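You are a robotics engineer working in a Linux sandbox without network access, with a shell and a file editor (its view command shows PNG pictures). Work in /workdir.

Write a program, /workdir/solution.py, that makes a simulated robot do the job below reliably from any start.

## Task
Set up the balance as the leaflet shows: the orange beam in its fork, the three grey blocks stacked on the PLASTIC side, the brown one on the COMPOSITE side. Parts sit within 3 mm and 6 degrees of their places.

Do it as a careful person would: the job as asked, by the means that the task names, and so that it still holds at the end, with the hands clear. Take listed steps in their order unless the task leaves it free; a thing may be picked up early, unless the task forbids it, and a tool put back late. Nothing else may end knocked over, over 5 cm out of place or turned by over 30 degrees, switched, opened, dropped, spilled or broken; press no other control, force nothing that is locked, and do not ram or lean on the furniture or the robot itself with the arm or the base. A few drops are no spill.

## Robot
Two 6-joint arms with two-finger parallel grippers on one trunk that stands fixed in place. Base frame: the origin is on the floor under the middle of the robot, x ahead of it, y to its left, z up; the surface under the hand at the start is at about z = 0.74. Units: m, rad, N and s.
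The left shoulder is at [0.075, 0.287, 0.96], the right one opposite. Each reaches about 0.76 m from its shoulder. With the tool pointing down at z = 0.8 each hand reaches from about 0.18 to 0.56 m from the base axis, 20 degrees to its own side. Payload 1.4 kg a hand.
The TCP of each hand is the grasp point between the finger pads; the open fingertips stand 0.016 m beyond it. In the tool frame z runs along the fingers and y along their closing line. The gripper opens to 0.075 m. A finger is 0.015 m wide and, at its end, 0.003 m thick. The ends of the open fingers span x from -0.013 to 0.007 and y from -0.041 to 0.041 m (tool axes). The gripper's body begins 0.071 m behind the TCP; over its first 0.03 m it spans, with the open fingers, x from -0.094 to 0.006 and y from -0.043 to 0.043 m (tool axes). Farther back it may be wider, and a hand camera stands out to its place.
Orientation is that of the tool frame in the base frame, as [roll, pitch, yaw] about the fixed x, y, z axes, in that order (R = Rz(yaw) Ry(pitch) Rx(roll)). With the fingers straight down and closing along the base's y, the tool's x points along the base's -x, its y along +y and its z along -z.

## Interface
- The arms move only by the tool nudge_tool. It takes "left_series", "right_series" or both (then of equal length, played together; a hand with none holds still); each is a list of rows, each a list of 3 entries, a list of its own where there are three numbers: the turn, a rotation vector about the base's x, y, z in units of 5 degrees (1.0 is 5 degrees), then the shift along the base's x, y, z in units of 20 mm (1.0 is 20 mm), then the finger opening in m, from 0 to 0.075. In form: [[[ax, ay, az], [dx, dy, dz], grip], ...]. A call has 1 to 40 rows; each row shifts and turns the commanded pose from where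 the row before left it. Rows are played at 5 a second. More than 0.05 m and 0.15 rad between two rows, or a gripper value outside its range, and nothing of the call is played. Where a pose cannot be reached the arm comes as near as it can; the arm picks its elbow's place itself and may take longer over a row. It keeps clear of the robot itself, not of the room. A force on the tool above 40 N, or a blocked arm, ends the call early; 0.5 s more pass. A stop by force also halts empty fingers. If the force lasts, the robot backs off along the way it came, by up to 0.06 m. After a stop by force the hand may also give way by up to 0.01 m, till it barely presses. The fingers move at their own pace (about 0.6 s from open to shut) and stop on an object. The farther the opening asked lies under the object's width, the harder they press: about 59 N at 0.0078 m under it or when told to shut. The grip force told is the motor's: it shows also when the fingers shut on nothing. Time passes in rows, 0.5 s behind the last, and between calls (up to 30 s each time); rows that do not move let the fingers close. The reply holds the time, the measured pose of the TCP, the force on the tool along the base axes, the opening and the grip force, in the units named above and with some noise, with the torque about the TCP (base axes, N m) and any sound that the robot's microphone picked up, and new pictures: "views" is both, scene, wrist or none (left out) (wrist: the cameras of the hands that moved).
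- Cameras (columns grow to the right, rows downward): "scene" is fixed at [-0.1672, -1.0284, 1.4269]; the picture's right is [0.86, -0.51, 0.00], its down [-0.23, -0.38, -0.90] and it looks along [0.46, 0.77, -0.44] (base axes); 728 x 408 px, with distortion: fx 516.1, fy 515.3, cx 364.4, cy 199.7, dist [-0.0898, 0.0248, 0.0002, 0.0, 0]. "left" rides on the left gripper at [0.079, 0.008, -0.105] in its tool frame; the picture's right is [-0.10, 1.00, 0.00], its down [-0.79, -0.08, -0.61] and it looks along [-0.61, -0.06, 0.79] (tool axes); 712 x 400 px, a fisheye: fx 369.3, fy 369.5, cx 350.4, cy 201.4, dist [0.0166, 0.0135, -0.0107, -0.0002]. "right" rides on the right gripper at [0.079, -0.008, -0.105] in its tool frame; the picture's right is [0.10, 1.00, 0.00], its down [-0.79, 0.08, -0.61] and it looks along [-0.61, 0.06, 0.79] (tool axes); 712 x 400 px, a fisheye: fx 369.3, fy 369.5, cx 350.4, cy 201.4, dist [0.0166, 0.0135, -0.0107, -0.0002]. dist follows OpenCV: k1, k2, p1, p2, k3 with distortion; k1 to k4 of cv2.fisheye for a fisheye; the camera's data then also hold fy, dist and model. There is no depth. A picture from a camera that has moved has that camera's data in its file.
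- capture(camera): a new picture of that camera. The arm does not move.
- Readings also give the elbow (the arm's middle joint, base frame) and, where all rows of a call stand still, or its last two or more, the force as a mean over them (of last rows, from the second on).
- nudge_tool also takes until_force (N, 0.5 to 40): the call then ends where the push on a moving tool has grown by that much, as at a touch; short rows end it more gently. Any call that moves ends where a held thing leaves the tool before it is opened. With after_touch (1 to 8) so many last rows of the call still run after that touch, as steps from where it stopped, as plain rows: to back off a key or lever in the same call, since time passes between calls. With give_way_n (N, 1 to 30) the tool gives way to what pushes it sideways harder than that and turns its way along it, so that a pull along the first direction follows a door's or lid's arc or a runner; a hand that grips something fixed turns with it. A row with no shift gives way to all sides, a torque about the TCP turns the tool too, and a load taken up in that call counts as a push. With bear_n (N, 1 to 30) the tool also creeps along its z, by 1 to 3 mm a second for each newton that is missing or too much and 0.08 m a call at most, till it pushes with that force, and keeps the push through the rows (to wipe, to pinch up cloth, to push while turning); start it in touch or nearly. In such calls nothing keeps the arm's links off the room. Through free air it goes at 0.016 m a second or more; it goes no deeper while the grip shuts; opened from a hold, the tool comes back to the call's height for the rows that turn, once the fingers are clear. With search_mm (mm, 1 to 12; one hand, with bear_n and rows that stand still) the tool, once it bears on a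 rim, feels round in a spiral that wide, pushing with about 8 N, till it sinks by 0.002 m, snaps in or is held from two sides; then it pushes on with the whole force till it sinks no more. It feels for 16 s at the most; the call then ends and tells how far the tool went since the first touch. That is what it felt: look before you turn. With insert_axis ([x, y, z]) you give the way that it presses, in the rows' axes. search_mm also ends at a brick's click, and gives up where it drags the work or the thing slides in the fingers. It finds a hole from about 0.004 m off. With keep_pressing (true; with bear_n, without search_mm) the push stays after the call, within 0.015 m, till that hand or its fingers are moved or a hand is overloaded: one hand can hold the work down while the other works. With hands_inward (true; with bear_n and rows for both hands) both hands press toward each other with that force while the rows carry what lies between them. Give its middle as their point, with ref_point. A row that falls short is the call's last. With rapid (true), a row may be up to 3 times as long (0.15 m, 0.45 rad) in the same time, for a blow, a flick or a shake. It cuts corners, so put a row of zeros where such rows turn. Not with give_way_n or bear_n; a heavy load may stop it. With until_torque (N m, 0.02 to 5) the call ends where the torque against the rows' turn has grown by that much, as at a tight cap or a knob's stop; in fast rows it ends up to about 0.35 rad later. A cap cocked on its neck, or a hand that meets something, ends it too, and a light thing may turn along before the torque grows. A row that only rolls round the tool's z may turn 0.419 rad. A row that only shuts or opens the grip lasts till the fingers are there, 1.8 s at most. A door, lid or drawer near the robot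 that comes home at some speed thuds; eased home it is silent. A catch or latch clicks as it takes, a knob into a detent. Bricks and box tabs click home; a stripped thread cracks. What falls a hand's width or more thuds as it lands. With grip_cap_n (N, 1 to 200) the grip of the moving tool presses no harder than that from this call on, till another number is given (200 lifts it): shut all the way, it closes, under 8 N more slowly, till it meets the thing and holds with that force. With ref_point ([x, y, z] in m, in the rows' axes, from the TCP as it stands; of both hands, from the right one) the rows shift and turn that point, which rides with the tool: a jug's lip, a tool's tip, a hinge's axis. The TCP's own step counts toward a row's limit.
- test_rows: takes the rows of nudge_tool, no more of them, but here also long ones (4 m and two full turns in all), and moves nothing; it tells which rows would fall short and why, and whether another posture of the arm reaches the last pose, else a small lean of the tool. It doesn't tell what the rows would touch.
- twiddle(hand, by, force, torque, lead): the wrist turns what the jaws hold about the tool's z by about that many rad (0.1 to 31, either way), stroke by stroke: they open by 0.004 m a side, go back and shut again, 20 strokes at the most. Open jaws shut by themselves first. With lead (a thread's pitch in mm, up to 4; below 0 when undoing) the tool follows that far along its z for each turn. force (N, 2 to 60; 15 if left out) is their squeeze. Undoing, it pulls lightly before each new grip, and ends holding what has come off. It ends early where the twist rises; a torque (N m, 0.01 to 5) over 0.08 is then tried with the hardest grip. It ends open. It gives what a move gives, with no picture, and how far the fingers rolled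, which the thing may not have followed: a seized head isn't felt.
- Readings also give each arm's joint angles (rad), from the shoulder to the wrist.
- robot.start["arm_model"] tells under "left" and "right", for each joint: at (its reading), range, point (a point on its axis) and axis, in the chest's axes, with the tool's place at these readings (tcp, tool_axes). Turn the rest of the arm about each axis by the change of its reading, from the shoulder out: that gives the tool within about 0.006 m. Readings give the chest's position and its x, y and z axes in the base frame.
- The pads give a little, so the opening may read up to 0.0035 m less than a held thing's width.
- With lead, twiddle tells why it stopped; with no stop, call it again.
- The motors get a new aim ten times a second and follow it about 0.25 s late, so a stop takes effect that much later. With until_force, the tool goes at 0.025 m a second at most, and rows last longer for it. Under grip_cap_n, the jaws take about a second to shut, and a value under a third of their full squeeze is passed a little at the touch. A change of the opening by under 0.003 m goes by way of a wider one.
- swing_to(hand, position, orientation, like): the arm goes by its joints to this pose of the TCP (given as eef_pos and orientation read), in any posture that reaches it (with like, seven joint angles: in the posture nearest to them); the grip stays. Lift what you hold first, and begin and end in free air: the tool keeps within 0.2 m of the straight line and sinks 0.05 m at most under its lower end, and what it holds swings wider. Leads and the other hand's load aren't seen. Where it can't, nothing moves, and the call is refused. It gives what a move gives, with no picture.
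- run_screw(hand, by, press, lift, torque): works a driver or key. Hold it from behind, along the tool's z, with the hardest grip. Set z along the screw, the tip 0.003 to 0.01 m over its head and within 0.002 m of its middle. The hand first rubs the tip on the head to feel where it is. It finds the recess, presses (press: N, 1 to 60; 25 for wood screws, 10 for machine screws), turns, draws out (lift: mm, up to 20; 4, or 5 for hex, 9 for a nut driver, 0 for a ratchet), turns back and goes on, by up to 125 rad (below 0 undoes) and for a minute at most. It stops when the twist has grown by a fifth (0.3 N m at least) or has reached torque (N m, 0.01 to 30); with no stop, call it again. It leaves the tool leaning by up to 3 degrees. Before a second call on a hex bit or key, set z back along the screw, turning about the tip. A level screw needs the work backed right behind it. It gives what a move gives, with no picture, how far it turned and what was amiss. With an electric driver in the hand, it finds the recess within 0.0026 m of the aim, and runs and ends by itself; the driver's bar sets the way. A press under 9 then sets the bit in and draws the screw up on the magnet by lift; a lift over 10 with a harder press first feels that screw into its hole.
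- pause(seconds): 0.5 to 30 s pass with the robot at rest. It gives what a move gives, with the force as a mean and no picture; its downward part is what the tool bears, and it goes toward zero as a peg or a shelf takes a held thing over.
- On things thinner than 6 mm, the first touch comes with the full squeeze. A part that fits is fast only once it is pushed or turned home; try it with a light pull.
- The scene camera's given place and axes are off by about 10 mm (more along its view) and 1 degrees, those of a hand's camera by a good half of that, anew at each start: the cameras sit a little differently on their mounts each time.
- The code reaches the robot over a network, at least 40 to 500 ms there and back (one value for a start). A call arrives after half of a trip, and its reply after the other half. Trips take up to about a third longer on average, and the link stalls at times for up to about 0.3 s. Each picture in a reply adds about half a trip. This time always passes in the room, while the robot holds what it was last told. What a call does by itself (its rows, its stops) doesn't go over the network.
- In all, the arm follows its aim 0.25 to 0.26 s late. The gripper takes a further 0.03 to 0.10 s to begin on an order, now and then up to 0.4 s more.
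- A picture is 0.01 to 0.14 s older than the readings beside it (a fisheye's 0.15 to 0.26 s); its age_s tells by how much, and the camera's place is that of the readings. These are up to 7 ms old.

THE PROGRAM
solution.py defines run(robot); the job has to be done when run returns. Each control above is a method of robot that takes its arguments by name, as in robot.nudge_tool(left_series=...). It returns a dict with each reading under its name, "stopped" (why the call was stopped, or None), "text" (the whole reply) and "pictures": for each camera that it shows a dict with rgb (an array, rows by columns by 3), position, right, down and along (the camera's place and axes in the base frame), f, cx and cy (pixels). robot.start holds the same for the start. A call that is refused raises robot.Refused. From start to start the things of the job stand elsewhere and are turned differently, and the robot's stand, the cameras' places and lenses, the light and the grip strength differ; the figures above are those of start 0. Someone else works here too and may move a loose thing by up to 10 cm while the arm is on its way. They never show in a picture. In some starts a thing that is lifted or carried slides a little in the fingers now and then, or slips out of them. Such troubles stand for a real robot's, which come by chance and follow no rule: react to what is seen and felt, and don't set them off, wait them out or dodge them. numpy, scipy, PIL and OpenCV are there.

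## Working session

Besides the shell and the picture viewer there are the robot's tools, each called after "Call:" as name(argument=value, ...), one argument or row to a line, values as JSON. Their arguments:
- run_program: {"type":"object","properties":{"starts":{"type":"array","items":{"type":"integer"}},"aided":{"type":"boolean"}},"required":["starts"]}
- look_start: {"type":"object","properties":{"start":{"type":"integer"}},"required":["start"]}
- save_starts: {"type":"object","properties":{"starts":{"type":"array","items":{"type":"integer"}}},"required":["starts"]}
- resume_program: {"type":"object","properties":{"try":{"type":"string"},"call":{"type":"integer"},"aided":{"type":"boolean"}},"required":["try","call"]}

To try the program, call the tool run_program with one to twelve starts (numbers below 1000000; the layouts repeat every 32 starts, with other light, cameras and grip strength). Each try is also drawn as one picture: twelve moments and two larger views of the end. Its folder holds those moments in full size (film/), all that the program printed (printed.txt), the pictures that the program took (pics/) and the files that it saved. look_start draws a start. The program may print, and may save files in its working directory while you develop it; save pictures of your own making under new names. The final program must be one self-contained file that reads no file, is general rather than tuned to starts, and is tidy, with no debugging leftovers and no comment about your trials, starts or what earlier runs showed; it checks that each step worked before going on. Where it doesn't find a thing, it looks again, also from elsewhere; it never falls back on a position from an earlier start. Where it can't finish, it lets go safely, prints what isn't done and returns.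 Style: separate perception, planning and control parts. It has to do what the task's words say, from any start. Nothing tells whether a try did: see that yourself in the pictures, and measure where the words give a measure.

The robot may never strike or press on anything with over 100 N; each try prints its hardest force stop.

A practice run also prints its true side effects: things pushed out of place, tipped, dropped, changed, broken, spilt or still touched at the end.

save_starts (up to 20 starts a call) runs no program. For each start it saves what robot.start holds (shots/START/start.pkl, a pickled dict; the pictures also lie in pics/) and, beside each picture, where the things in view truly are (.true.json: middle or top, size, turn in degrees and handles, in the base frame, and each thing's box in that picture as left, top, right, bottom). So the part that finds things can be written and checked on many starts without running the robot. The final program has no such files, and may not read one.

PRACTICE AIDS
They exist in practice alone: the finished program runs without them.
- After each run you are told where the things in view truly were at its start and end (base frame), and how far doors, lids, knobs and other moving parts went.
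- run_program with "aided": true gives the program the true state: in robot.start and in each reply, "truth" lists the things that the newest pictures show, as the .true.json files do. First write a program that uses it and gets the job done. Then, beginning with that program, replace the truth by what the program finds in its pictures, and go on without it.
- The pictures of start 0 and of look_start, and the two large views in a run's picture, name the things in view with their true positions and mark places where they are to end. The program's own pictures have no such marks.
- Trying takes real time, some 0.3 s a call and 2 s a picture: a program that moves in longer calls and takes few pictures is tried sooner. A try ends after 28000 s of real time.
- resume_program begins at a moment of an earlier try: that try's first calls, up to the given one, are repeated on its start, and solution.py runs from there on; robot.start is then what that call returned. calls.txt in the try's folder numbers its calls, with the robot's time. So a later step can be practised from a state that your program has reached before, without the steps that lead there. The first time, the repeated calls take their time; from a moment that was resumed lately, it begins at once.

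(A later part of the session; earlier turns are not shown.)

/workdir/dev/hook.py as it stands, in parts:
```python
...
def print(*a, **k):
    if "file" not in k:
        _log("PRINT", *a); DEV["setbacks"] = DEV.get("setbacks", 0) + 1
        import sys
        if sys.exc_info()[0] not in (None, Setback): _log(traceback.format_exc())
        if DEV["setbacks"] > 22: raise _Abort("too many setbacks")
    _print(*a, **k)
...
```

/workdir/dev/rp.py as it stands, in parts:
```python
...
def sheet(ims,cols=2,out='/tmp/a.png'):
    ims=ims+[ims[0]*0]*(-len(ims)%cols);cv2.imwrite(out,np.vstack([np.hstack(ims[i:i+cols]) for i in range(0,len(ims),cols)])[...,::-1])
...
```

View /workdir/runs/040_start231/film.png

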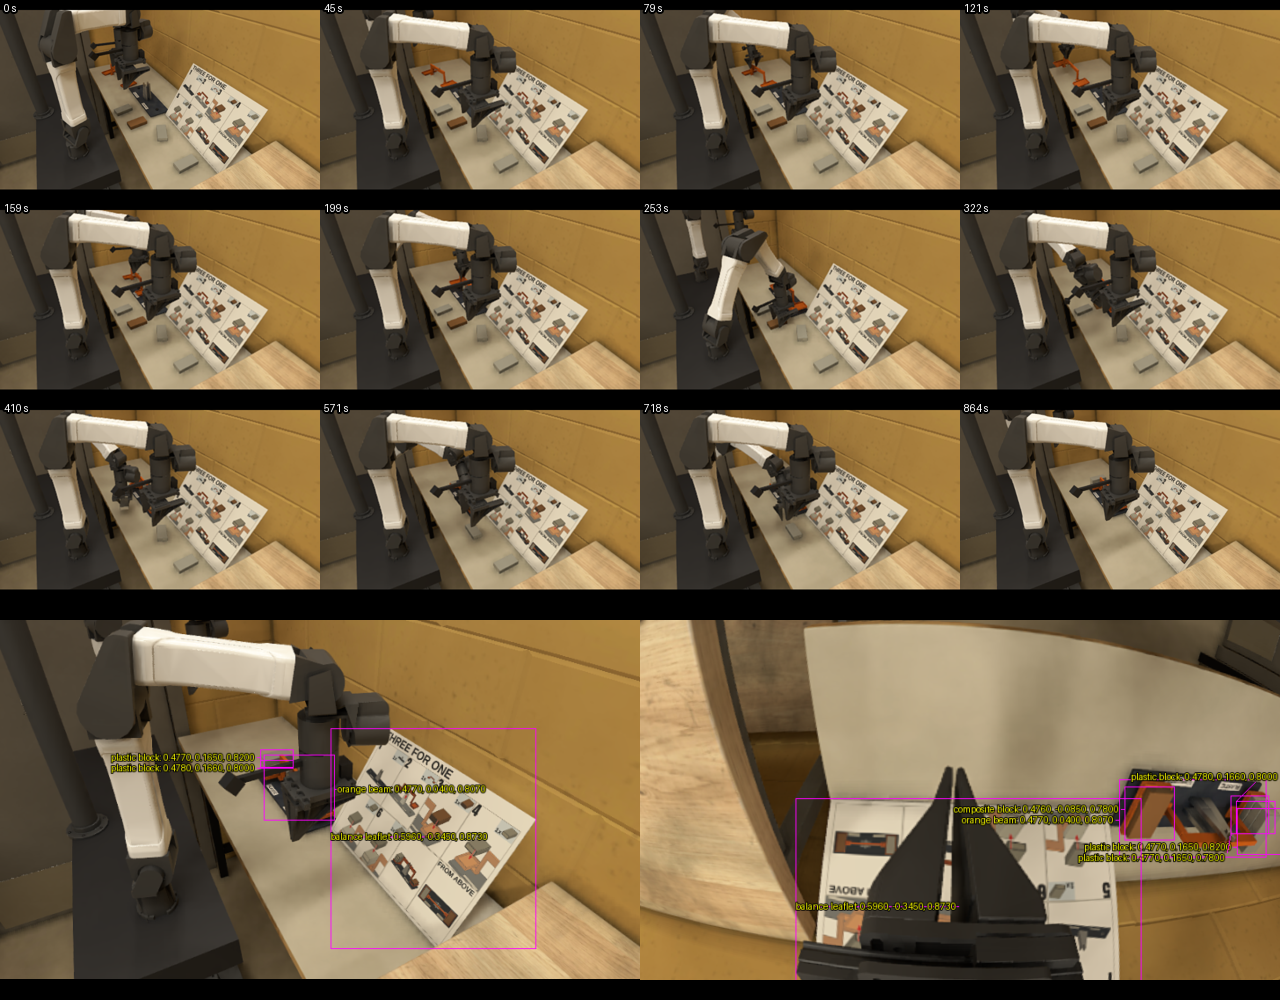

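Call:
run_program(
  starts=[236,237,238,239,240,241,242,243,244,245,246,247],
)

```text
start 236: the program ran to its end; ended at 432 s after 228 calls; force stops 0; side effects: none; picture: runs/041_start236/film.png
truly, at the start (base frame, m): orange beam middle [0.587, 0.474, 0.781], turned -124.0 degrees; plastic block middle [0.417, -0.063, 0.75], turned 61.0 degrees; plastic block middle [0.46, -0.289, 0.75], turned -163.0 degrees; plastic block middle [0.476, 0.171, 0.75], turned 10.0 degrees; composite block middle [0.536, -0.144, 0.75], turned 151.0 degrees; balance stand middle [0.577, 0.14, 0.796], turned -90.0 degrees; balance leaflet middle [0.696, -0.245, 0.873], turned -90.0 degrees
truly, at the end (base frame, m): orange beam middle [0.577, 0.14, 0.807], turned -90.0 degrees; plastic block middle [0.577, 0.266, 0.8], turned 90.0 degrees; plastic block middle [0.577, 0.265, 0.82], turned -90.0 degrees; plastic block middle [0.578, 0.265, 0.78], turned 90.0 degrees; composite block middle [0.576, 0.014, 0.78], turned 90.0 degrees; vice jaw middle [0.182, -0.63, 0.95], slid to -0.0 (shut 0.0, open 0.08)
truly, parts that move: vice jaw slides from 0 (shut) to 80 (open) mm: -0 at the start, -0 to -0 on the way, -0 at the end; vice screw bar turns from 0 (shut) to 200 (open) degrees: -0 at the start, -0 to -0 on the way, -0 at the end

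start 237: the program ran to its end; ended at 473 s after 212 calls; force stops 0; side effects: none; picture: runs/041_start237/film.png
truly, at the start (base frame, m): orange beam middle [0.462, 0.349, 0.781], turned 170.0 degrees; plastic block middle [0.34, -0.147, 0.75], turned -142.0 degrees; plastic block middle [0.34, -0.409, 0.75], turned -65.0 degrees; plastic block middle [0.31, 0.151, 0.75], turned -165.0 degrees; composite block middle [0.34, -0.279, 0.75], turned 110.0 degrees; balance stand middle [0.477, 0.04, 0.796], turned -90.0 degrees; balance leaflet middle [0.571, -0.348, 0.873], turned -89.0 degrees
truly, at the end (base frame, m): orange beam middle [0.477, 0.04, 0.807], turned 90.0 degrees; plastic block middle [0.476, 0.165, 0.8], turned -90.0 degrees; plastic block middle [0.477, 0.164, 0.82], turned -90.0 degrees; plastic block middle [0.477, 0.165, 0.78], turned -90.0 degrees; composite block middle [0.478, -0.085, 0.779], turned 90.0 degrees; balance leaflet middle [0.571, -0.348, 0.873], turned -89.0 degrees; vice jaw middle [0.082, -0.73, 0.95], slid to -0.0 (shut 0.0, open 0.08); vice screw bar middle [0.008, -0.73, 0.926], turned to -0.0 degrees (shut 0.0, open 200.0)
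truly, parts that move: vice jaw slides from 0 (shut) to 80 (open) mm: -0 at the start, -0 to -0 on the way, -0 at the end; vice screw bar turns from 0 (shut) to 200 (open) degrees: -0 at the start, -0 to -0 on the way, -0 at the end

start 238: the program ran to its end; ended at 494 s after 265 calls; force stops 0; side effects: none; picture: runs/041_start238/film.png
truly, at the start (base frame, m): orange beam middle [0.496, 0.259, 0.781], turned -170.0 degrees; plastic block middle [0.389, -0.257, 0.75], turned 139.0 degrees; plastic block middle [0.486, -0.358, 0.75], turned 176.0 degrees; plastic block middle [0.391, -0.078, 0.75], turned 40.0 degrees; composite block middle [0.373, -0.392, 0.75], turned 176.0 degrees; balance leaflet middle [0.646, -0.395, 0.873], turned -90.0 degrees
truly, at the end (base frame, m): orange beam middle [0.526, -0.01, 0.807], turned 90.0 degrees; plastic block middle [0.526, 0.115, 0.8], turned 90.0 degrees; plastic block middle [0.527, 0.115, 0.82], turned 90.0 degrees; plastic block middle [0.526, 0.115, 0.78], turned 90.0 degrees; composite block middle [0.525, -0.135, 0.78], turned -90.0 degrees; balance leaflet middle [0.646, -0.395, 0.873], turned -90.0 degrees; vice jaw middle [0.132, -0.78, 0.95], slid to -0.0 (shut 0.0, open 0.08)
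truly, parts that move: vice jaw slides from 0 (shut) to 80 (open) mm: -0 at the start, -0 to -0 on the way, -0 at the end
Setback: the brown is no longer where it was.

start 239: the program ran to its end; ended at 596 s after 273 calls; force stops 0; side effects: none; picture: runs/041_start239/film.png
truly, at the start (base frame, m): orange beam middle [0.551, 0.414, 0.781], turned -13.0 degrees; plastic block middle [0.399, 0.014, 0.75], turned 172.0 degrees; plastic block middle [0.444, -0.281, 0.75], turned -49.0 degrees; plastic block middle [0.392, 0.22, 0.75], turned 137.0 degrees; composite block middle [0.368, -0.174, 0.75], turned 93.0 degrees; balance stand middle [0.527, 0.09, 0.796], turned -90.0 degrees; balance leaflet middle [0.646, -0.295, 0.873], turned -90.0 degrees
truly, at the end (base frame, m): orange beam middle [0.527, 0.09, 0.807], turned -90.0 degrees; plastic block middle [0.527, 0.214, 0.801], turned -90.0 degrees; plastic block middle [0.528, 0.215, 0.821], turned -90.0 degrees; plastic block middle [0.527, 0.215, 0.781], turned 90.0 degrees; composite block middle [0.525, -0.035, 0.779], turned 90.0 degrees; vice jaw middle [0.132, -0.68, 0.95], slid to -0.0 (shut 0.0, open 0.08); balance leaflet middle [0.646, -0.295, 0.873], turned -90.0 degrees
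truly, parts that move: vice jaw slides from 0 (shut) to 80 (open) mm: -0 at the start, -0 to -0 on the way, -0 at the end; vice screw bar turns from 0 (shut) to 200 (open) degrees: -0 at the start, -0 to -0 on the way, -0 at the end
Setback: the grey is no longer where it was.

start 240: the program ran to its end; ended at 412 s after 208 calls; force stops 0; side effects: none; picture: runs/041_start240/film.png
truly, at the start (base frame, m): orange beam middle [0.6, 0.394, 0.781], turned 115.0 degrees; plastic block middle [0.4, -0.184, 0.75], turned -119.0 degrees; plastic block middle [0.379, -0.089, 0.75], turned 92.0 degrees; plastic block middle [0.395, 0.183, 0.75], turned -36.0 degrees; composite block middle [0.45, -0.396, 0.75], turned 101.0 degrees; balance stand middle [0.527, 0.04, 0.796], turned -90.0 degrees; balance leaflet middle [0.646, -0.345, 0.873], turned -90.0 degrees
truly, at the end (base frame, m): orange beam middle [0.526, 0.04, 0.807], turned 90.0 degrees; plastic block middle [0.526, 0.165, 0.8], turned -90.0 degrees; plastic block middle [0.526, 0.165, 0.819], turned 90.0 degrees; plastic block middle [0.526, 0.164, 0.78], turned -90.0 degrees; composite block middle [0.527, -0.085, 0.78], turned 90.0 degrees; vice jaw middle [0.132, -0.73, 0.95], slid to -0.0 (shut 0.0, open 0.08); balance leaflet middle [0.646, -0.345, 0.873], turned -90.0 degrees
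truly, parts that move: vice jaw slides from 0 (shut) to 80 (open) mm: -0 at the start, -0 to -0 on the way, -0 at the end
Setback: the right arm was stopped (stopped in row 8 (right hand): the held thing left the tool; the commanded pose is now the measured one).

start 241: the program ran to its end; ended at 657 s after 321 calls; force stops 0; side effects: none; picture: runs/041_start241/film.png
truly, at the start (base frame, m): orange beam middle [0.669, 0.408, 0.781], turned 139.0 degrees; plastic block middle [0.581, -0.42, 0.75], turned 37.0 degrees; plastic block middle [0.467, -0.429, 0.75], turned -141.0 degrees; plastic block middle [0.482, 0.068, 0.75], turned 31.0 degrees; composite block middle [0.552, -0.271, 0.75], turned 71.0 degrees; balance stand middle [0.627, 0.09, 0.796], turned -90.0 degrees
truly, at the end (base frame, m): orange beam middle [0.627, 0.09, 0.807], turned 90.0 degrees; plastic block middle [0.627, 0.214, 0.8], turned 90.0 degrees; plastic block middle [0.629, 0.214, 0.82], turned 90.0 degrees; plastic block middle [0.627, 0.214, 0.78], turned 90.0 degrees; composite block middle [0.626, -0.035, 0.78], turned 90.0 degrees; vice jaw middle [0.232, -0.68, 0.95], slid to -0.0 (shut 0.0, open 0.08); vice screw bar middle [0.158, -0.68, 0.926], turned to -0.0 degrees (shut 0.0, open 200.0)
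truly, parts that move: vice jaw slides from 0 (shut) to 80 (open) mm: -0 at the start, -0 to -0 on the way, -0 at the end; vice screw bar turns from 0 (shut) to 200 (open) degrees: -0 at the start, -0 to -0 on the way, -0 at the end
Setback: the beam is no longer where it was.
Setback: the left arm was stopped (stopped in row 14 (left hand): the held thing left the tool; the commanded pose is now the measured one).

start 242: the program ran to its end; ended at 506 s after 270 calls; force stops 0; side effects: none; picture: runs/041_start242/film.png
truly, at the start (base frame, m): orange beam middle [0.62, 0.44, 0.781], turned -132.0 degrees; plastic block middle [0.486, -0.039, 0.75], turned -65.0 degrees; plastic block middle [0.485, -0.351, 0.75], turned -179.0 degrees; plastic block middle [0.496, 0.1, 0.75], turned -114.0 degrees; composite block middle [0.514, -0.218, 0.75], turned -109.0 degrees; balance stand middle [0.627, 0.09, 0.796], turned -90.0 degrees
truly, at the end (base frame, m): orange beam middle [0.627, 0.09, 0.807], turned 90.0 degrees; plastic block middle [0.627, 0.214, 0.8], turned -90.0 degrees; plastic block middle [0.628, 0.214, 0.82], turned -90.0 degrees; plastic block middle [0.627, 0.215, 0.78], turned -90.0 degrees; composite block middle [0.626, -0.035, 0.78], turned -90.0 degrees; vice jaw middle [0.232, -0.68, 0.95], slid to -0.0 (shut 0.0, open 0.08); vice screw bar middle [0.158, -0.68, 0.926], turned to -0.0 degrees (shut 0.0, open 200.0)
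truly, parts that move: vice jaw slides from 0 (shut) to 80 (open) mm: -0 at the start, -0 to -0 on the way, -0 at the end; vice screw bar turns from 0 (shut) to 200 (open) degrees: -0 at the start, -0 to -0 on the way, -0 at the end
Setback: the left arm was stopped (stopped in row 8 (left hand): the held thing left the tool; the commanded pose is now the measured one).

start 243: the program ran to its end; ended at 554 s after 272 calls; force stops 0; side effects: none; picture: runs/041_start243/film.png
truly, at the start (base frame, m): orange beam middle [0.61, 0.408, 0.781], turned 143.0 degrees; plastic block middle [0.49, -0.103, 0.75], turned 46.0 degrees; plastic block middle [0.549, -0.368, 0.75], turned 141.0 degrees; plastic block middle [0.511, 0.016, 0.75], turned -32.0 degrees; composite block middle [0.5, -0.246, 0.75], turned 57.0 degrees; vice jaw middle [0.232, -0.73, 0.95], slid to -0.0 (shut 0.0, open 0.08); vice screw bar middle [0.158, -0.73, 0.926], turned to -0.0 degrees (shut 0.0, open 200.0); balance stand middle [0.627, 0.04, 0.796], turned -90.0 degrees
truly, at the end (base frame, m): orange beam middle [0.628, 0.04, 0.807], turned 90.0 degrees; plastic block middle [0.627, 0.166, 0.8], turned 90.0 degrees; plastic block middle [0.627, 0.165, 0.82], turned 90.0 degrees; plastic block middle [0.627, 0.166, 0.78], turned 90.0 degrees; composite block middle [0.626, -0.084, 0.78], turned 90.0 degrees; vice jaw middle [0.232, -0.73, 0.95], slid to -0.0 (shut 0.0, open 0.08)
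truly, parts that move: vice jaw slides from 0 (shut) to 80 (open) mm: -0 at the start, -0 to -0 on the way, -0 at the end; vice screw bar turns from 0 (shut) to 200 (open) degrees: -0 at the start, -0 to -0 on the way, -0 at the end
Setback: the left arm was stopped (stopped in row 9 (left hand): the held thing left the tool; the commanded pose is now the measured one).
Setback: the left arm was stopped (stopped in row 8 (left hand): the held thing left the tool; the commanded pose is now the measured one).
Setback: the left arm was stopped (stopped in row 8 (left hand): the held thing left the tool; the commanded pose is now the measured one).

start 244: the program ran to its end; ended at 590 s after 271 calls; force stops 0; side effects: none; picture: runs/041_start244/film.png
truly, at the start (base frame, m): orange beam middle [0.723, 0.278, 0.781], turned 89.0 degrees; plastic block middle [0.499, -0.352, 0.75], turned -81.0 degrees; plastic block middle [0.51, -0.549, 0.75], turned -96.0 degrees; plastic block middle [0.482, -0.107, 0.75], turned -131.0 degrees; composite block middle [0.555, -0.438, 0.75], turned 76.0 degrees; balance stand middle [0.627, -0.06, 0.796], turned -90.0 degrees
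truly, at the end (base frame, m): orange beam middle [0.627, -0.06, 0.807], turned 90.0 degrees; plastic block middle [0.626, 0.065, 0.8], turned -90.0 degrees; plastic block middle [0.628, 0.065, 0.82], turned -90.0 degrees; plastic block middle [0.627, 0.065, 0.78], turned -90.0 degrees; composite block middle [0.627, -0.185, 0.78], turned 90.0 degrees; vice jaw middle [0.232, -0.83, 0.95], slid to -0.0 (shut 0.0, open 0.08)
truly, parts that move: vice jaw slides from 0 (shut) to 80 (open) mm: -0 at the start, -0 to -0 on the way, -0 at the end

start 245: the program ran to its end; ended at 589 s after 290 calls; force stops 0; side effects: none; picture: runs/041_start245/film.png
truly, at the start (base frame, m): orange beam middle [0.609, 0.302, 0.781], turned 10.0 degrees; plastic block middle [0.436, -0.038, 0.75], turned -123.0 degrees; plastic block middle [0.451, -0.371, 0.75], turned 104.0 degrees; plastic block middle [0.437, 0.088, 0.75], turned 14.0 degrees; composite block middle [0.455, -0.197, 0.75], turned -115.0 degrees; balance stand middle [0.577, 0.04, 0.796], turned -90.0 degrees; balance leaflet middle [0.644, -0.349, 0.873], turned -89.0 degrees
truly, at the end (base frame, m): orange beam middle [0.577, 0.04, 0.807], turned -90.0 degrees; plastic block middle [0.577, 0.165, 0.8], turned -90.0 degrees; plastic block middle [0.576, 0.165, 0.82], turned -90.0 degrees; plastic block middle [0.578, 0.165, 0.78], turned 90.0 degrees; composite block middle [0.576, -0.085, 0.78], turned -90.0 degrees; vice jaw middle [0.182, -0.73, 0.95], slid to -0.0 (shut 0.0, open 0.08); balance leaflet middle [0.644, -0.349, 0.873], turned -89.0 degrees
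truly, parts that move: vice jaw slides from 0 (shut) to 80 (open) mm: -0 at the start, -0 to -0 on the way, -0 at the end; vice screw bar turns from 0 (shut) to 200 (open) degrees: -0 at the start, -0 to -0 on the way, -0 at the end
Setback: the right arm was stopped (stopped in row 14 (right hand): the held thing left the tool; the commanded pose is now the measured one).
Setback: the left arm was stopped (stopped in row 13 (left hand): the held thing left the tool; the commanded pose is now the measured one).
Setback: the right arm was stopped (stopped in row 8 (right hand): the held thing left the tool; the commanded pose is now the measured one).

start 246: the program ran to its end; ended at 435 s after 210 calls; force stops 0; side effects: none; picture: runs/041_start246/film.png
truly, at the start (base frame, m): orange beam middle [0.549, 0.264, 0.781], turned 169.0 degrees; plastic block middle [0.373, -0.068, 0.75], turned 177.0 degrees; plastic block middle [0.399, -0.241, 0.75], turned 146.0 degrees; plastic block middle [0.393, 0.058, 0.75], turned 133.0 degrees; composite block middle [0.429, -0.464, 0.75], turned -64.0 degrees; balance stand middle [0.527, -0.01, 0.796], turned -90.0 degrees; balance leaflet middle [0.646, -0.395, 0.873], turned -90.0 degrees
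truly, at the end (base frame, m): orange beam middle [0.527, -0.01, 0.807], turned 90.0 degrees; plastic block middle [0.527, 0.115, 0.8], turned -90.0 degrees; plastic block middle [0.527, 0.115, 0.82], turned 91.0 degrees; plastic block middle [0.527, 0.116, 0.78], turned 90.0 degrees; composite block middle [0.527, -0.135, 0.78], turned 90.0 degrees; balance leaflet middle [0.646, -0.395, 0.873], turned -90.0 degrees; vice jaw middle [0.132, -0.78, 0.95], slid to -0.0 (shut 0.0, open 0.08)
truly, parts that move: vice jaw slides from 0 (shut) to 80 (open) mm: -0 at the start, -0 to -0 on the way, -0 at the end
Setback: the brown is no longer where it was.

start 247: the program ran to its end; ended at 629 s after 310 calls; force stops 0; side effects: none; picture: runs/041_start247/film.png
truly, at the start (base frame, m): orange beam middle [0.683, 0.532, 0.781], turned -68.0 degrees; plastic block middle [0.493, 0.032, 0.75], turned -119.0 degrees; plastic block middle [0.485, -0.341, 0.75], turned 29.0 degrees; plastic block middle [0.49, 0.209, 0.75], turned 144.0 degrees; composite block middle [0.554, -0.219, 0.75], turned 113.0 degrees; vice jaw middle [0.232, -0.63, 0.95], slid to -0.0 (shut 0.0, open 0.08); vice screw bar middle [0.158, -0.63, 0.926], turned to -0.0 degrees (shut 0.0, open 200.0); balance stand middle [0.627, 0.14, 0.796], turned -90.0 degrees
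truly, at the end (base frame, m): orange beam middle [0.627, 0.14, 0.807], turned -90.0 degrees; plastic block middle [0.627, 0.265, 0.799], turned -90.0 degrees; plastic block middle [0.626, 0.265, 0.819], turned 90.0 degrees; plastic block middle [0.627, 0.264, 0.779], turned 90.0 degrees; composite block middle [0.626, 0.014, 0.781], turned 90.0 degrees; vice jaw middle [0.232, -0.63, 0.95], slid to -0.0 (shut 0.0, open 0.08); vice screw bar middle [0.158, -0.63, 0.926], turned to -0.0 degrees (shut 0.0, open 200.0)
truly, parts that move: vice jaw slides from 0 (shut) to 80 (open) mm: -0 at the start, -0 to -0 on the way, -0 at the end; vice screw bar turns from 0 (shut) to 200 (open) degrees: -0 at the start, -0 to -0 on the way, -0 at the end
Setback: the right arm was stopped (stopped in row 8 (right hand): the held thing left the tool; the commanded pose is now the measured one).
Setback: the grey is no longer where it was.
Setback: the grey is no longer where it was.
Setback: the left arm was stopped (stopped in row 8 (left hand): the held thing left the tool; the commanded pose is now the measured one).
```

View /workdir/runs/041_start241/film.png

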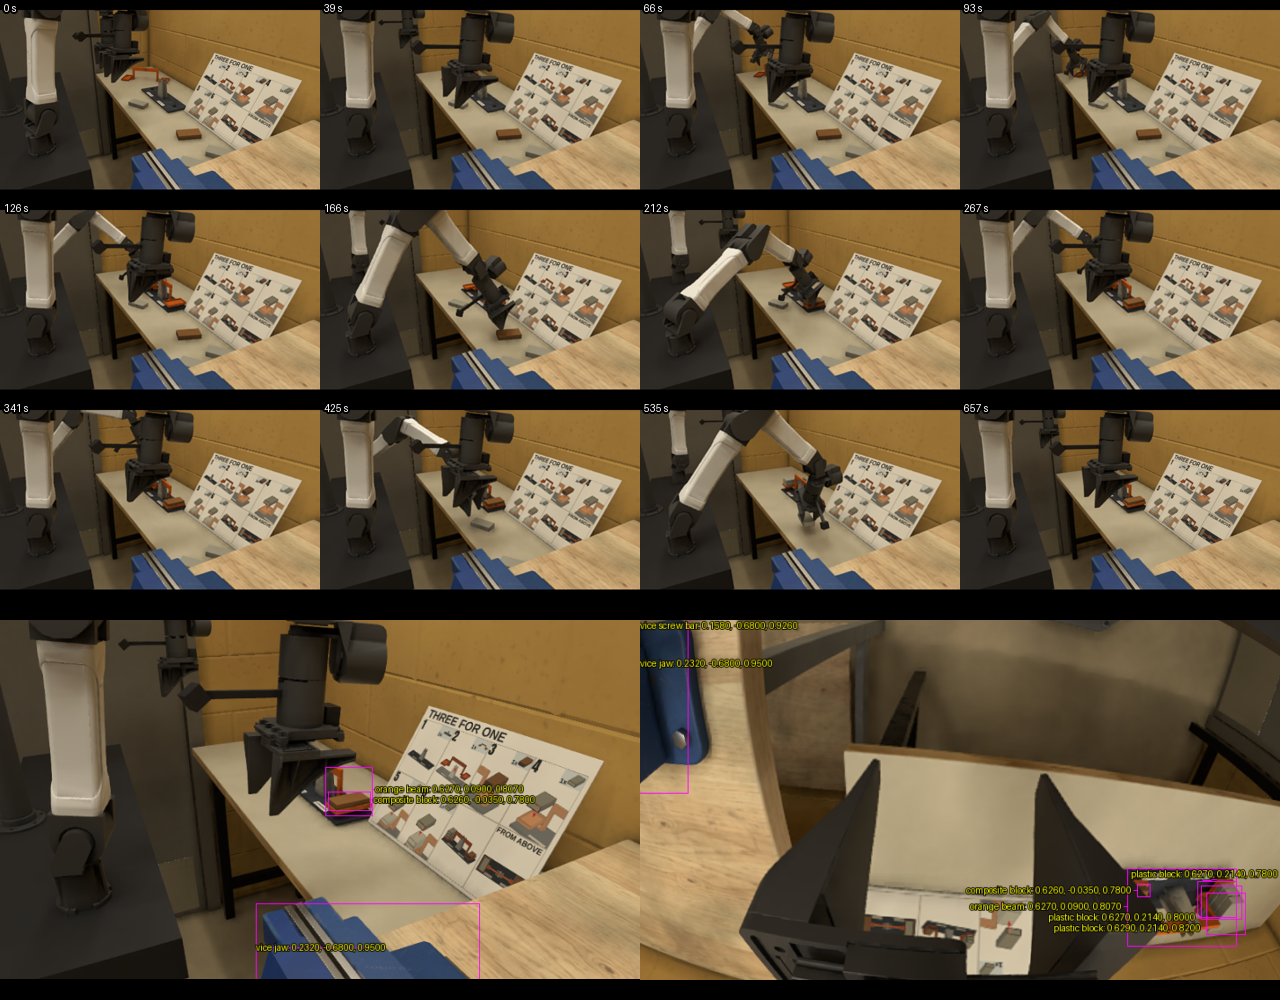

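Call:
run_program(
  starts=[248,249,250,251,252,253,254,255,256,257],
)

```text
start 248: the program ran to its end; ended at 633 s after 285 calls; force stops 0; side effects: none; picture: runs/042_start248/film.png
truly, at the start (base frame, m): orange beam middle [0.517, 0.421, 0.781], turned 122.0 degrees; plastic block middle [0.461, -0.151, 0.75], turned 34.0 degrees; plastic block middle [0.486, -0.46, 0.75], turned 102.0 degrees; plastic block middle [0.436, 0.04, 0.75], turned 133.0 degrees; composite block middle [0.415, -0.284, 0.75], turned -12.0 degrees; balance stand middle [0.577, 0.04, 0.796], turned -90.0 degrees
truly, at the end (base frame, m): orange beam middle [0.577, 0.04, 0.807], turned 90.0 degrees; plastic block middle [0.577, 0.166, 0.8], turned 90.0 degrees; plastic block middle [0.577, 0.166, 0.82], turned 90.0 degrees; plastic block middle [0.577, 0.165, 0.78], turned 90.0 degrees; composite block middle [0.576, -0.085, 0.78], turned -90.0 degrees; vice jaw middle [0.182, -0.73, 0.95], slid to -0.0 (shut 0.0, open 0.08); balance leaflet middle [0.696, -0.345, 0.873], turned -90.0 degrees
truly, parts that move: vice jaw slides from 0 (shut) to 80 (open) mm: -0 at the start, -0 to -0 on the way, -0 at the end; vice screw bar turns from 0 (shut) to 200 (open) degrees: -0 at the start, -0 to -0 on the way, -0 at the end
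Setback: the left arm was stopped (stopped in row 9 (left hand): the held thing left the tool; the commanded pose is now the measured one).

start 249: the program ran to its end; ended at 715 s after 336 calls; force stops 0; side effects: none; picture: runs/042_start249/film.png
truly, at the start (base frame, m): orange beam middle [0.7, 0.364, 0.781], turned -79.0 degrees; plastic block middle [0.579, -0.299, 0.75], turned 70.0 degrees; plastic block middle [0.537, -0.499, 0.75], turned -21.0 degrees; plastic block middle [0.495, 0.283, 0.75], turned 14.0 degrees; composite block middle [0.465, -0.095, 0.75], turned -119.0 degrees; vice jaw middle [0.232, -0.78, 0.95], slid to -0.0 (shut 0.0, open 0.08); vice screw bar middle [0.158, -0.78, 0.926], turned to -0.0 degrees (shut 0.0, open 200.0)
truly, at the end (base frame, m): orange beam middle [0.627, -0.01, 0.807], turned -90.0 degrees; plastic block middle [0.627, 0.115, 0.8], turned 90.0 degrees; plastic block middle [0.627, 0.114, 0.82], turned 90.0 degrees; plastic block middle [0.627, 0.115, 0.78], turned 90.0 degrees; composite block middle [0.626, -0.135, 0.78], turned -90.0 degrees; vice jaw middle [0.232, -0.78, 0.95], slid to -0.0 (shut 0.0, open 0.08)
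truly, parts that move: vice jaw slides from 0 (shut) to 80 (open) mm: -0 at the start, -0 to -0 on the way, -0 at the end; vice screw bar turns from 0 (shut) to 200 (open) degrees: -0 at the start, -0 to -0 on the way, -0 at the end
Setback: the right arm was stopped (stopped in row 19 (right hand): the held thing left the tool; the commanded pose is now the measured one).

start 250: the program ran to its end; ended at 532 s after 256 calls; force stops 0; side effects: none; picture: runs/042_start250/film.png
truly, at the start (base frame, m): orange beam middle [0.565, 0.295, 0.781], turned -37.0 degrees; plastic block middle [0.528, -0.262, 0.75], turned 97.0 degrees; plastic block middle [0.488, -0.452, 0.75], turned -141.0 degrees; plastic block middle [0.442, 0.075, 0.75], turned -42.0 degrees; composite block middle [0.417, -0.206, 0.75], turned -25.0 degrees; balance stand middle [0.577, -0.01, 0.796], turned -90.0 degrees; balance leaflet middle [0.696, -0.395, 0.873], turned -90.0 degrees
truly, at the end (base frame, m): orange beam middle [0.577, -0.01, 0.807], turned -90.0 degrees; plastic block middle [0.576, 0.115, 0.8], turned 90.0 degrees; plastic block middle [0.577, 0.115, 0.82], turned -90.0 degrees; plastic block middle [0.577, 0.115, 0.78], turned -90.0 degrees; composite block middle [0.575, -0.135, 0.78], turned -90.0 degrees; vice jaw middle [0.182, -0.78, 0.95], slid to -0.0 (shut 0.0, open 0.08); balance leaflet middle [0.696, -0.395, 0.873], turned -90.0 degrees; vice screw bar middle [0.108, -0.78, 0.926], turned to -0.0 degrees (shut 0.0, open 200.0)
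truly, parts that move: vice jaw slides from 0 (shut) to 80 (open) mm: -0 at the start, -0 to -0 on the way, -0 at the end; vice screw bar turns from 0 (shut) to 200 (open) degrees: -0 at the start, -0 to -0 on the way, -0 at the end

start 251: the program ran to its end; ended at 617 s after 261 calls; force stops 0; side effects: none; picture: runs/042_start251/film.png
truly, at the start (base frame, m): orange beam middle [0.482, 0.4, 0.781], turned 146.0 degrees; plastic block middle [0.473, -0.217, 0.75], turned -175.0 degrees; plastic block middle [0.42, -0.329, 0.75], turned -175.0 degrees; plastic block middle [0.411, 0.044, 0.75], turned 175.0 degrees; composite block middle [0.374, -0.129, 0.75], turned -121.0 degrees; balance stand middle [0.527, 0.04, 0.796], turned -90.0 degrees; balance leaflet middle [0.646, -0.345, 0.873], turned -90.0 degrees
truly, at the end (base frame, m): orange beam middle [0.527, 0.04, 0.807], turned 89.0 degrees; plastic block middle [0.527, 0.164, 0.799], turned -90.0 degrees; plastic block middle [0.528, 0.165, 0.819], turned -90.0 degrees; plastic block middle [0.527, 0.165, 0.779], turned -90.0 degrees; composite block middle [0.526, -0.086, 0.781], turned -90.0 degrees; vice jaw middle [0.132, -0.73, 0.95], slid to -0.0 (shut 0.0, open 0.08); balance leaflet middle [0.646, -0.345, 0.873], turned -90.0 degrees; vice screw bar middle [0.058, -0.73, 0.926], turned to -0.0 degrees (shut 0.0, open 200.0)
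truly, parts that move: vice jaw slides from 0 (shut) to 80 (open) mm: -0 at the start, -0 to -0 on the way, -0 at the end; vice screw bar turns from 0 (shut) to 200 (open) degrees: -0 at the start, -0 to -0 on the way, -0 at the end
Setback: the beam is no longer where it was.

start 252: the program ran to its end; ended at 528 s after 250 calls; force stops 0; side effects: none; picture: runs/042_start252/film.png
truly, at the start (base frame, m): orange beam middle [0.493, 0.301, 0.781], turned 15.0 degrees; plastic block middle [0.404, -0.154, 0.75], turned -113.0 degrees; plastic block middle [0.461, -0.521, 0.75], turned -130.0 degrees; plastic block middle [0.384, 0.046, 0.75], turned 4.0 degrees; composite block middle [0.466, -0.41, 0.75], turned -7.0 degrees; balance stand middle [0.527, -0.01, 0.796], turned -90.0 degrees; balance leaflet middle [0.646, -0.395, 0.873], turned -90.0 degrees
truly, at the end (base frame, m): orange beam middle [0.527, -0.01, 0.807], turned -90.0 degrees; plastic block middle [0.526, 0.115, 0.799], turned -90.0 degrees; plastic block middle [0.527, 0.115, 0.819], turned -90.0 degrees; plastic block middle [0.527, 0.115, 0.779], turned 89.0 degrees; composite block middle [0.526, -0.135, 0.781], turned 90.0 degrees; balance leaflet middle [0.646, -0.395, 0.873], turned -90.0 degrees
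truly, parts that move: vice jaw slides from 0 (shut) to 80 (open) mm: -0 at the start, -0 to -0 on the way, -0 at the end

start 253: the program ran to its end; ended at 927 s after 445 calls; force stops 2, the hardest at 42 N; side effects: none; picture: runs/042_start253/film.png
truly, at the start (base frame, m): orange beam middle [0.492, 0.458, 0.781], turned -15.0 degrees; plastic block middle [0.362, 0.005, 0.75], turned 2.0 degrees; plastic block middle [0.382, -0.313, 0.75], turned -125.0 degrees; plastic block middle [0.33, 0.176, 0.75], turned -38.0 degrees; composite block middle [0.41, -0.148, 0.75], turned -96.0 degrees; balance stand middle [0.477, 0.14, 0.796], turned -90.0 degrees; balance leaflet middle [0.596, -0.245, 0.873], turned -90.0 degrees
truly, at the end (base frame, m): orange beam middle [0.478, 0.14, 0.807], turned -90.0 degrees; plastic block middle [0.478, 0.266, 0.8], turned 90.0 degrees; plastic block middle [0.477, 0.266, 0.82], turned 90.0 degrees; plastic block middle [0.478, 0.266, 0.78], turned -91.0 degrees; composite block middle [0.476, 0.014, 0.78], turned -90.0 degrees; vice jaw middle [0.083, -0.63, 0.95], slid to -0.0 (shut 0.0, open 0.08); balance leaflet middle [0.596, -0.245, 0.873], turned -90.0 degrees; vice screw bar middle [0.008, -0.63, 0.926], turned to -0.0 degrees (shut 0.0, open 200.0); balance stand middle [0.477, 0.14, 0.796], turned -90.0 degrees
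truly, parts that move: vice jaw slides from 0 (shut) to 80 (open) mm: -0 at the start, -0 to -0 on the way, -0 at the end; vice screw bar turns from 0 (shut) to 200 (open) degrees: -0 at the start, -0 to -0 on the way, -0 at the end
Setback: the left arm was stopped (stopped in row 7 (left hand): the force on the tool passed its limit at 42 N (the readings are from after the stop); the commanded pose is now the measured one).
Setback: the left arm was stopped (stopped in row 6 (left hand): the force on the tool passed its limit at 40 N (the readings are from after the stop); the commanded pose is now the measured one).
Setback: the left camera does not show the grey where it should be.
Setback: the left camera does not show the grey where it should be.
Setback: the left camera does not show the beam where it should be.
Setback: there is no place for the grey.

start 254: the program ran to its end; ended at 524 s after 274 calls; force stops 0; side effects: none; picture: runs/042_start254/film.png
truly, at the start (base frame, m): orange beam middle [0.618, 0.323, 0.781], turned 171.0 degrees; plastic block middle [0.437, -0.185, 0.75], turned -49.0 degrees; plastic block middle [0.456, -0.454, 0.75], turned -15.0 degrees; plastic block middle [0.449, 0.021, 0.75], turned 49.0 degrees; composite block middle [0.469, -0.316, 0.75], turned -33.0 degrees; balance stand middle [0.577, -0.01, 0.796], turned -90.0 degrees; balance leaflet middle [0.677, -0.397, 0.873], turned -90.0 degrees
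truly, at the end (base frame, m): orange beam middle [0.577, -0.01, 0.807], turned 90.0 degrees; plastic block middle [0.577, 0.115, 0.8], turned 90.0 degrees; plastic block middle [0.578, 0.115, 0.82], turned 90.0 degrees; plastic block middle [0.577, 0.115, 0.78], turned 90.0 degrees; composite block middle [0.577, -0.135, 0.78], turned -91.0 degrees; vice jaw middle [0.182, -0.78, 0.95], slid to -0.0 (shut 0.0, open 0.08); balance leaflet middle [0.677, -0.397, 0.873], turned -90.0 degrees
truly, parts that move: vice jaw slides from 0 (shut) to 80 (open) mm: -0 at the start, -0 to -0 on the way, -0 at the end; vice screw bar turns from 0 (shut) to 200 (open) degrees: -0 at the start, -0 to -0 on the way, -0 at the end
Setback: the grey is no longer where it was.

start 255: the program ran to its end; ended at 613 s after 282 calls; force stops 0; side effects: none; picture: runs/042_start255/film.png
truly, at the start (base frame, m): orange beam middle [0.619, 0.286, 0.781], turned 121.0 degrees; plastic block middle [0.437, -0.243, 0.75], turned -18.0 degrees; plastic block middle [0.515, -0.556, 0.75], turned 1.0 degrees; plastic block middle [0.435, -0.103, 0.75], turned 178.0 degrees; composite block middle [0.454, -0.366, 0.75], turned 21.0 degrees; vice jaw middle [0.182, -0.83, 0.95], slid to -0.0 (shut 0.0, open 0.08); balance stand middle [0.577, -0.06, 0.796], turned -90.0 degrees
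truly, at the end (base frame, m): orange beam middle [0.577, -0.06, 0.807], turned 90.0 degrees; plastic block middle [0.576, 0.065, 0.8], turned -90.0 degrees; plastic block middle [0.577, 0.064, 0.82], turned 90.0 degrees; plastic block middle [0.577, 0.066, 0.78], turned -90.0 degrees; composite block middle [0.577, -0.185, 0.78], turned 90.0 degrees; balance leaflet middle [0.687, -0.447, 0.873], turned -91.0 degrees
truly, parts that move: vice jaw slides from 0 (shut) to 80 (open) mm: -0 at the start, -0 to -0 on the way, -0 at the end
Setback: the grey is no longer where it was.

start 256: the program ran to its end; ended at 466 s after 239 calls; force stops 0; side effects: none; picture: runs/042_start256/film.png
truly, at the start (base frame, m): orange beam middle [0.529, 0.431, 0.781], turned -164.0 degrees; plastic block middle [0.392, 0.015, 0.75], turned 25.0 degrees; plastic block middle [0.405, -0.225, 0.75], turned -157.0 degrees; plastic block middle [0.386, 0.178, 0.75], turned -74.0 degrees; composite block middle [0.431, -0.35, 0.75], turned 138.0 degrees; balance stand middle [0.527, 0.14, 0.796], turned -90.0 degrees; balance leaflet middle [0.646, -0.245, 0.873], turned -90.0 degrees
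truly, at the end (base frame, m): orange beam middle [0.527, 0.14, 0.807], turned 90.0 degrees; plastic block middle [0.526, 0.266, 0.799], turned 91.0 degrees; plastic block middle [0.527, 0.265, 0.819], turned -90.0 degrees; plastic block middle [0.526, 0.265, 0.779], turned -90.0 degrees; composite block middle [0.527, 0.014, 0.781], turned -90.0 degrees; vice jaw middle [0.132, -0.63, 0.95], slid to -0.0 (shut 0.0, open 0.08); balance stand middle [0.527, 0.14, 0.796], turned -90.0 degrees; balance leaflet middle [0.646, -0.245, 0.873], turned -90.0 degrees
truly, parts that move: vice jaw slides from 0 (shut) to 80 (open) mm: -0 at the start, -0 to -0 on the way, -0 at the end; vice screw bar turns from 0 (shut) to 200 (open) degrees: -0 at the start, -0 to -0 on the way, -0 at the end
Setback: the left arm was stopped (stopped in row 9 (left hand): the held thing left the tool; the commanded pose is now the measured one).
Setback: the brown is no longer where it was.

start 257: the program ran to its end; ended at 649 s after 277 calls; force stops 0; side effects: none; picture: runs/042_start257/film.png
truly, at the start (base frame, m): orange beam middle [0.681, 0.388, 0.781], turned -50.0 degrees; plastic block middle [0.493, -0.167, 0.75], turned 158.0 degrees; plastic block middle [0.557, -0.442, 0.75], turned -75.0 degrees; plastic block middle [0.489, -0.059, 0.75], turned 70.0 degrees; composite block middle [0.497, -0.286, 0.75], turned -127.0 degrees; balance stand middle [0.627, 0.04, 0.796], turned -90.0 degrees; balance leaflet middle [0.736, -0.348, 0.873], turned -89.0 degrees
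truly, at the end (base frame, m): orange beam middle [0.627, 0.04, 0.807], turned -90.0 degrees; plastic block middle [0.627, 0.166, 0.8], turned 90.0 degrees; plastic block middle [0.626, 0.165, 0.82], turned -90.0 degrees; plastic block middle [0.627, 0.165, 0.78], turned 90.0 degrees; composite block middle [0.626, -0.085, 0.78], turned -90.0 degrees; vice jaw middle [0.232, -0.73, 0.95], slid to -0.0 (shut 0.0, open 0.08); vice screw bar middle [0.158, -0.73, 0.926], turned to -0.0 degrees (shut 0.0, open 200.0)
truly, parts that move: vice jaw slides from 0 (shut) to 80 (open) mm: -0 at the start, -0 to -0 on the way, -0 at the end; vice screw bar turns from 0 (shut) to 200 (open) degrees: -0 at the start, -0 to -0 on the way, -0 at the end
Setback: the fingers did not close on the grey.
```

View /workdir/runs/042_start253/film.png

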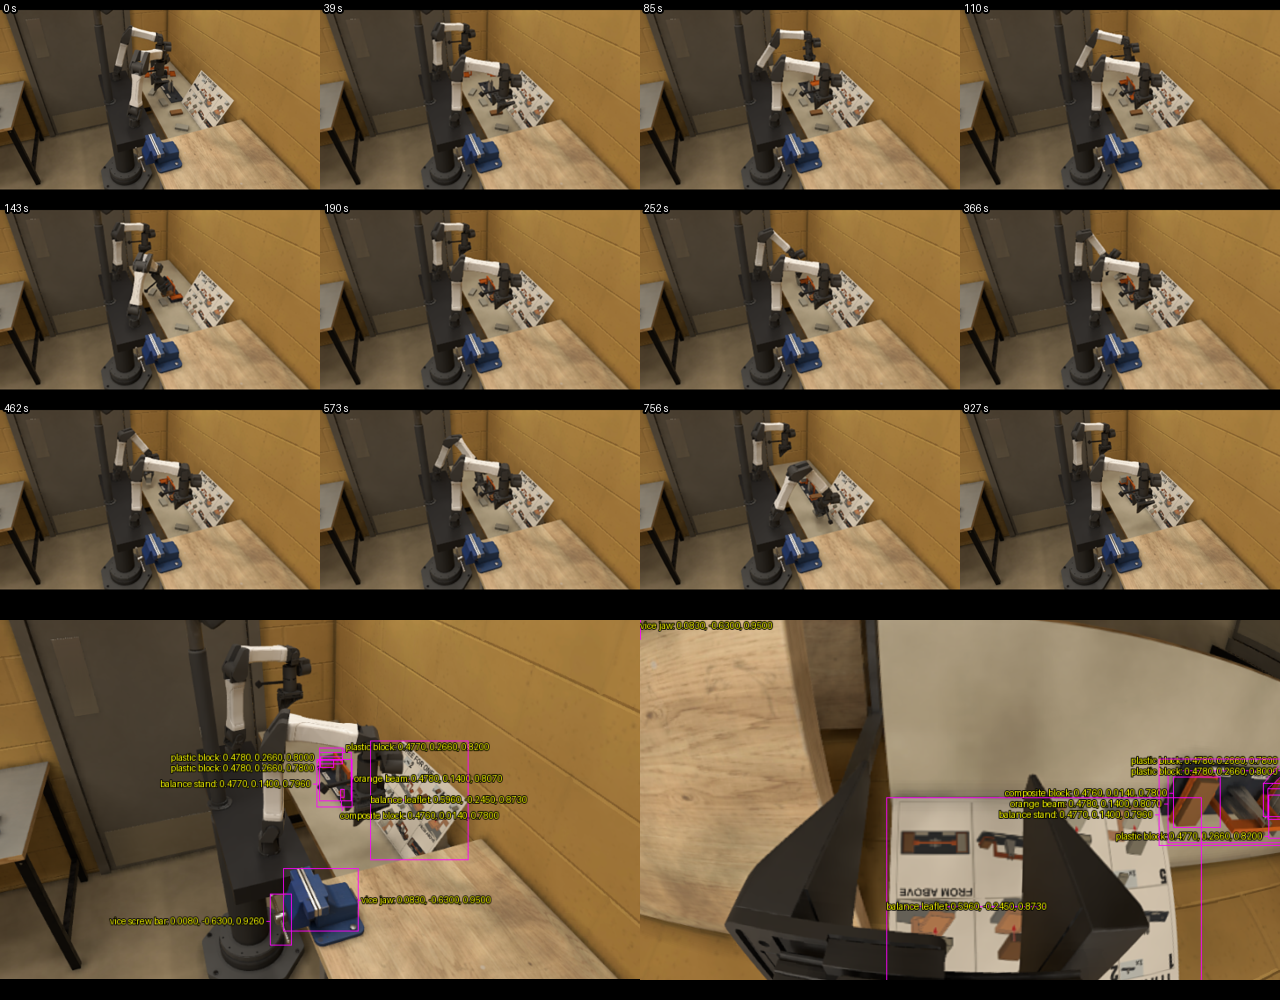

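```bash
cd /workdir/runs/042_start253 && ls; ls pics | head -5; ls pics | wc -l; head -c 600 calls.txt; echo; grep -n -i -E "force|stop" calls.txt | cut -c1-250 | head; ls film
```

```text
calls.txt
film
film.png
pics
printed.txt
solution.py
000_left.json
000_left.png
000_right.json
000_right.png
000_scene.json
330
1 3.3 s nudge_tool
2 3.4 s capture
3 9.1 s nudge_tool
4 9.2 s capture
5 11.8 s nudge_tool
6 12.0 s capture
7 24.4 s nudge_tool
8 24.6 s capture
9 33.2 s nudge_tool
10 33.3 s capture
11 39.2 s nudge_tool
12 40.7 s nudge_tool
13 40.8 s capture
14 45.8 s nudge_tool
15 46.0 s capture
16 49.7 s nudge_tool
17 49.8 s capture
18 55.1 s nudge_tool
19 56.5 s nudge_tool
20 59.7 s nudge_tool
21 59.9 s capture
22 63.6 s nudge_tool
23 63.8 s capture
24 67.2 s nudge_tool
25 67.4 s capture
26 69.1 s nudge_tool
27 71.6 s nudge_tool
28 71.8 s capture
29 84.7 s nudge_tool
30 85.8 s nudge_tool
31 85.9 s capture
3
00_0s.png
01_39s.png
02_85s.png
03_110s.png
04_143s.png
05_190s.png
06_252s.png
07_366s.png
08_462s.png
09_573s.png
10_756s.png
11_927s.png
```

```bash
cd /workdir/runs/042_start253 && ls pics | sed -n '7,14p'; python - <<'E'
import glob,cv2,numpy as np,json
calls=[l.split() for l in open('calls.txt')]
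caps=[(int(c[0]),float(c[1])) for c in calls if c[3]=='capture']
ps=sorted(p for p in glob.glob('pics/*.png') if not p.startswith('pics/000'))
print(len(caps),len(ps))
ims=[]
for (n,t),p in zip(caps,ps):
    if 165<t<620 and 'left' in p:
        im=cv2.resize(cv2.imread(p),(200,112),interpolation=cv2.INTER_AREA)[::-1,::-1].copy()
        cv2.putText(im,f"{p[5:8]} c{n} {t:.0f}s",(2,12),0,0.4,(0,255,255),1); ims.append(im)
print(len(ims))
while len(ims)%9: ims.append(ims[0]*0)
cv2.imwrite('/tmp/sheet.png',np.vstack([np.hstack(ims[i:i+9]) for i in range(0,len(ims),9)]))
E
```

```text
002_left.json
002_left.png
005_right.json
005_right.png
007_left.json
007_left.png
010_left.json
010_left.png
162 162
64
```

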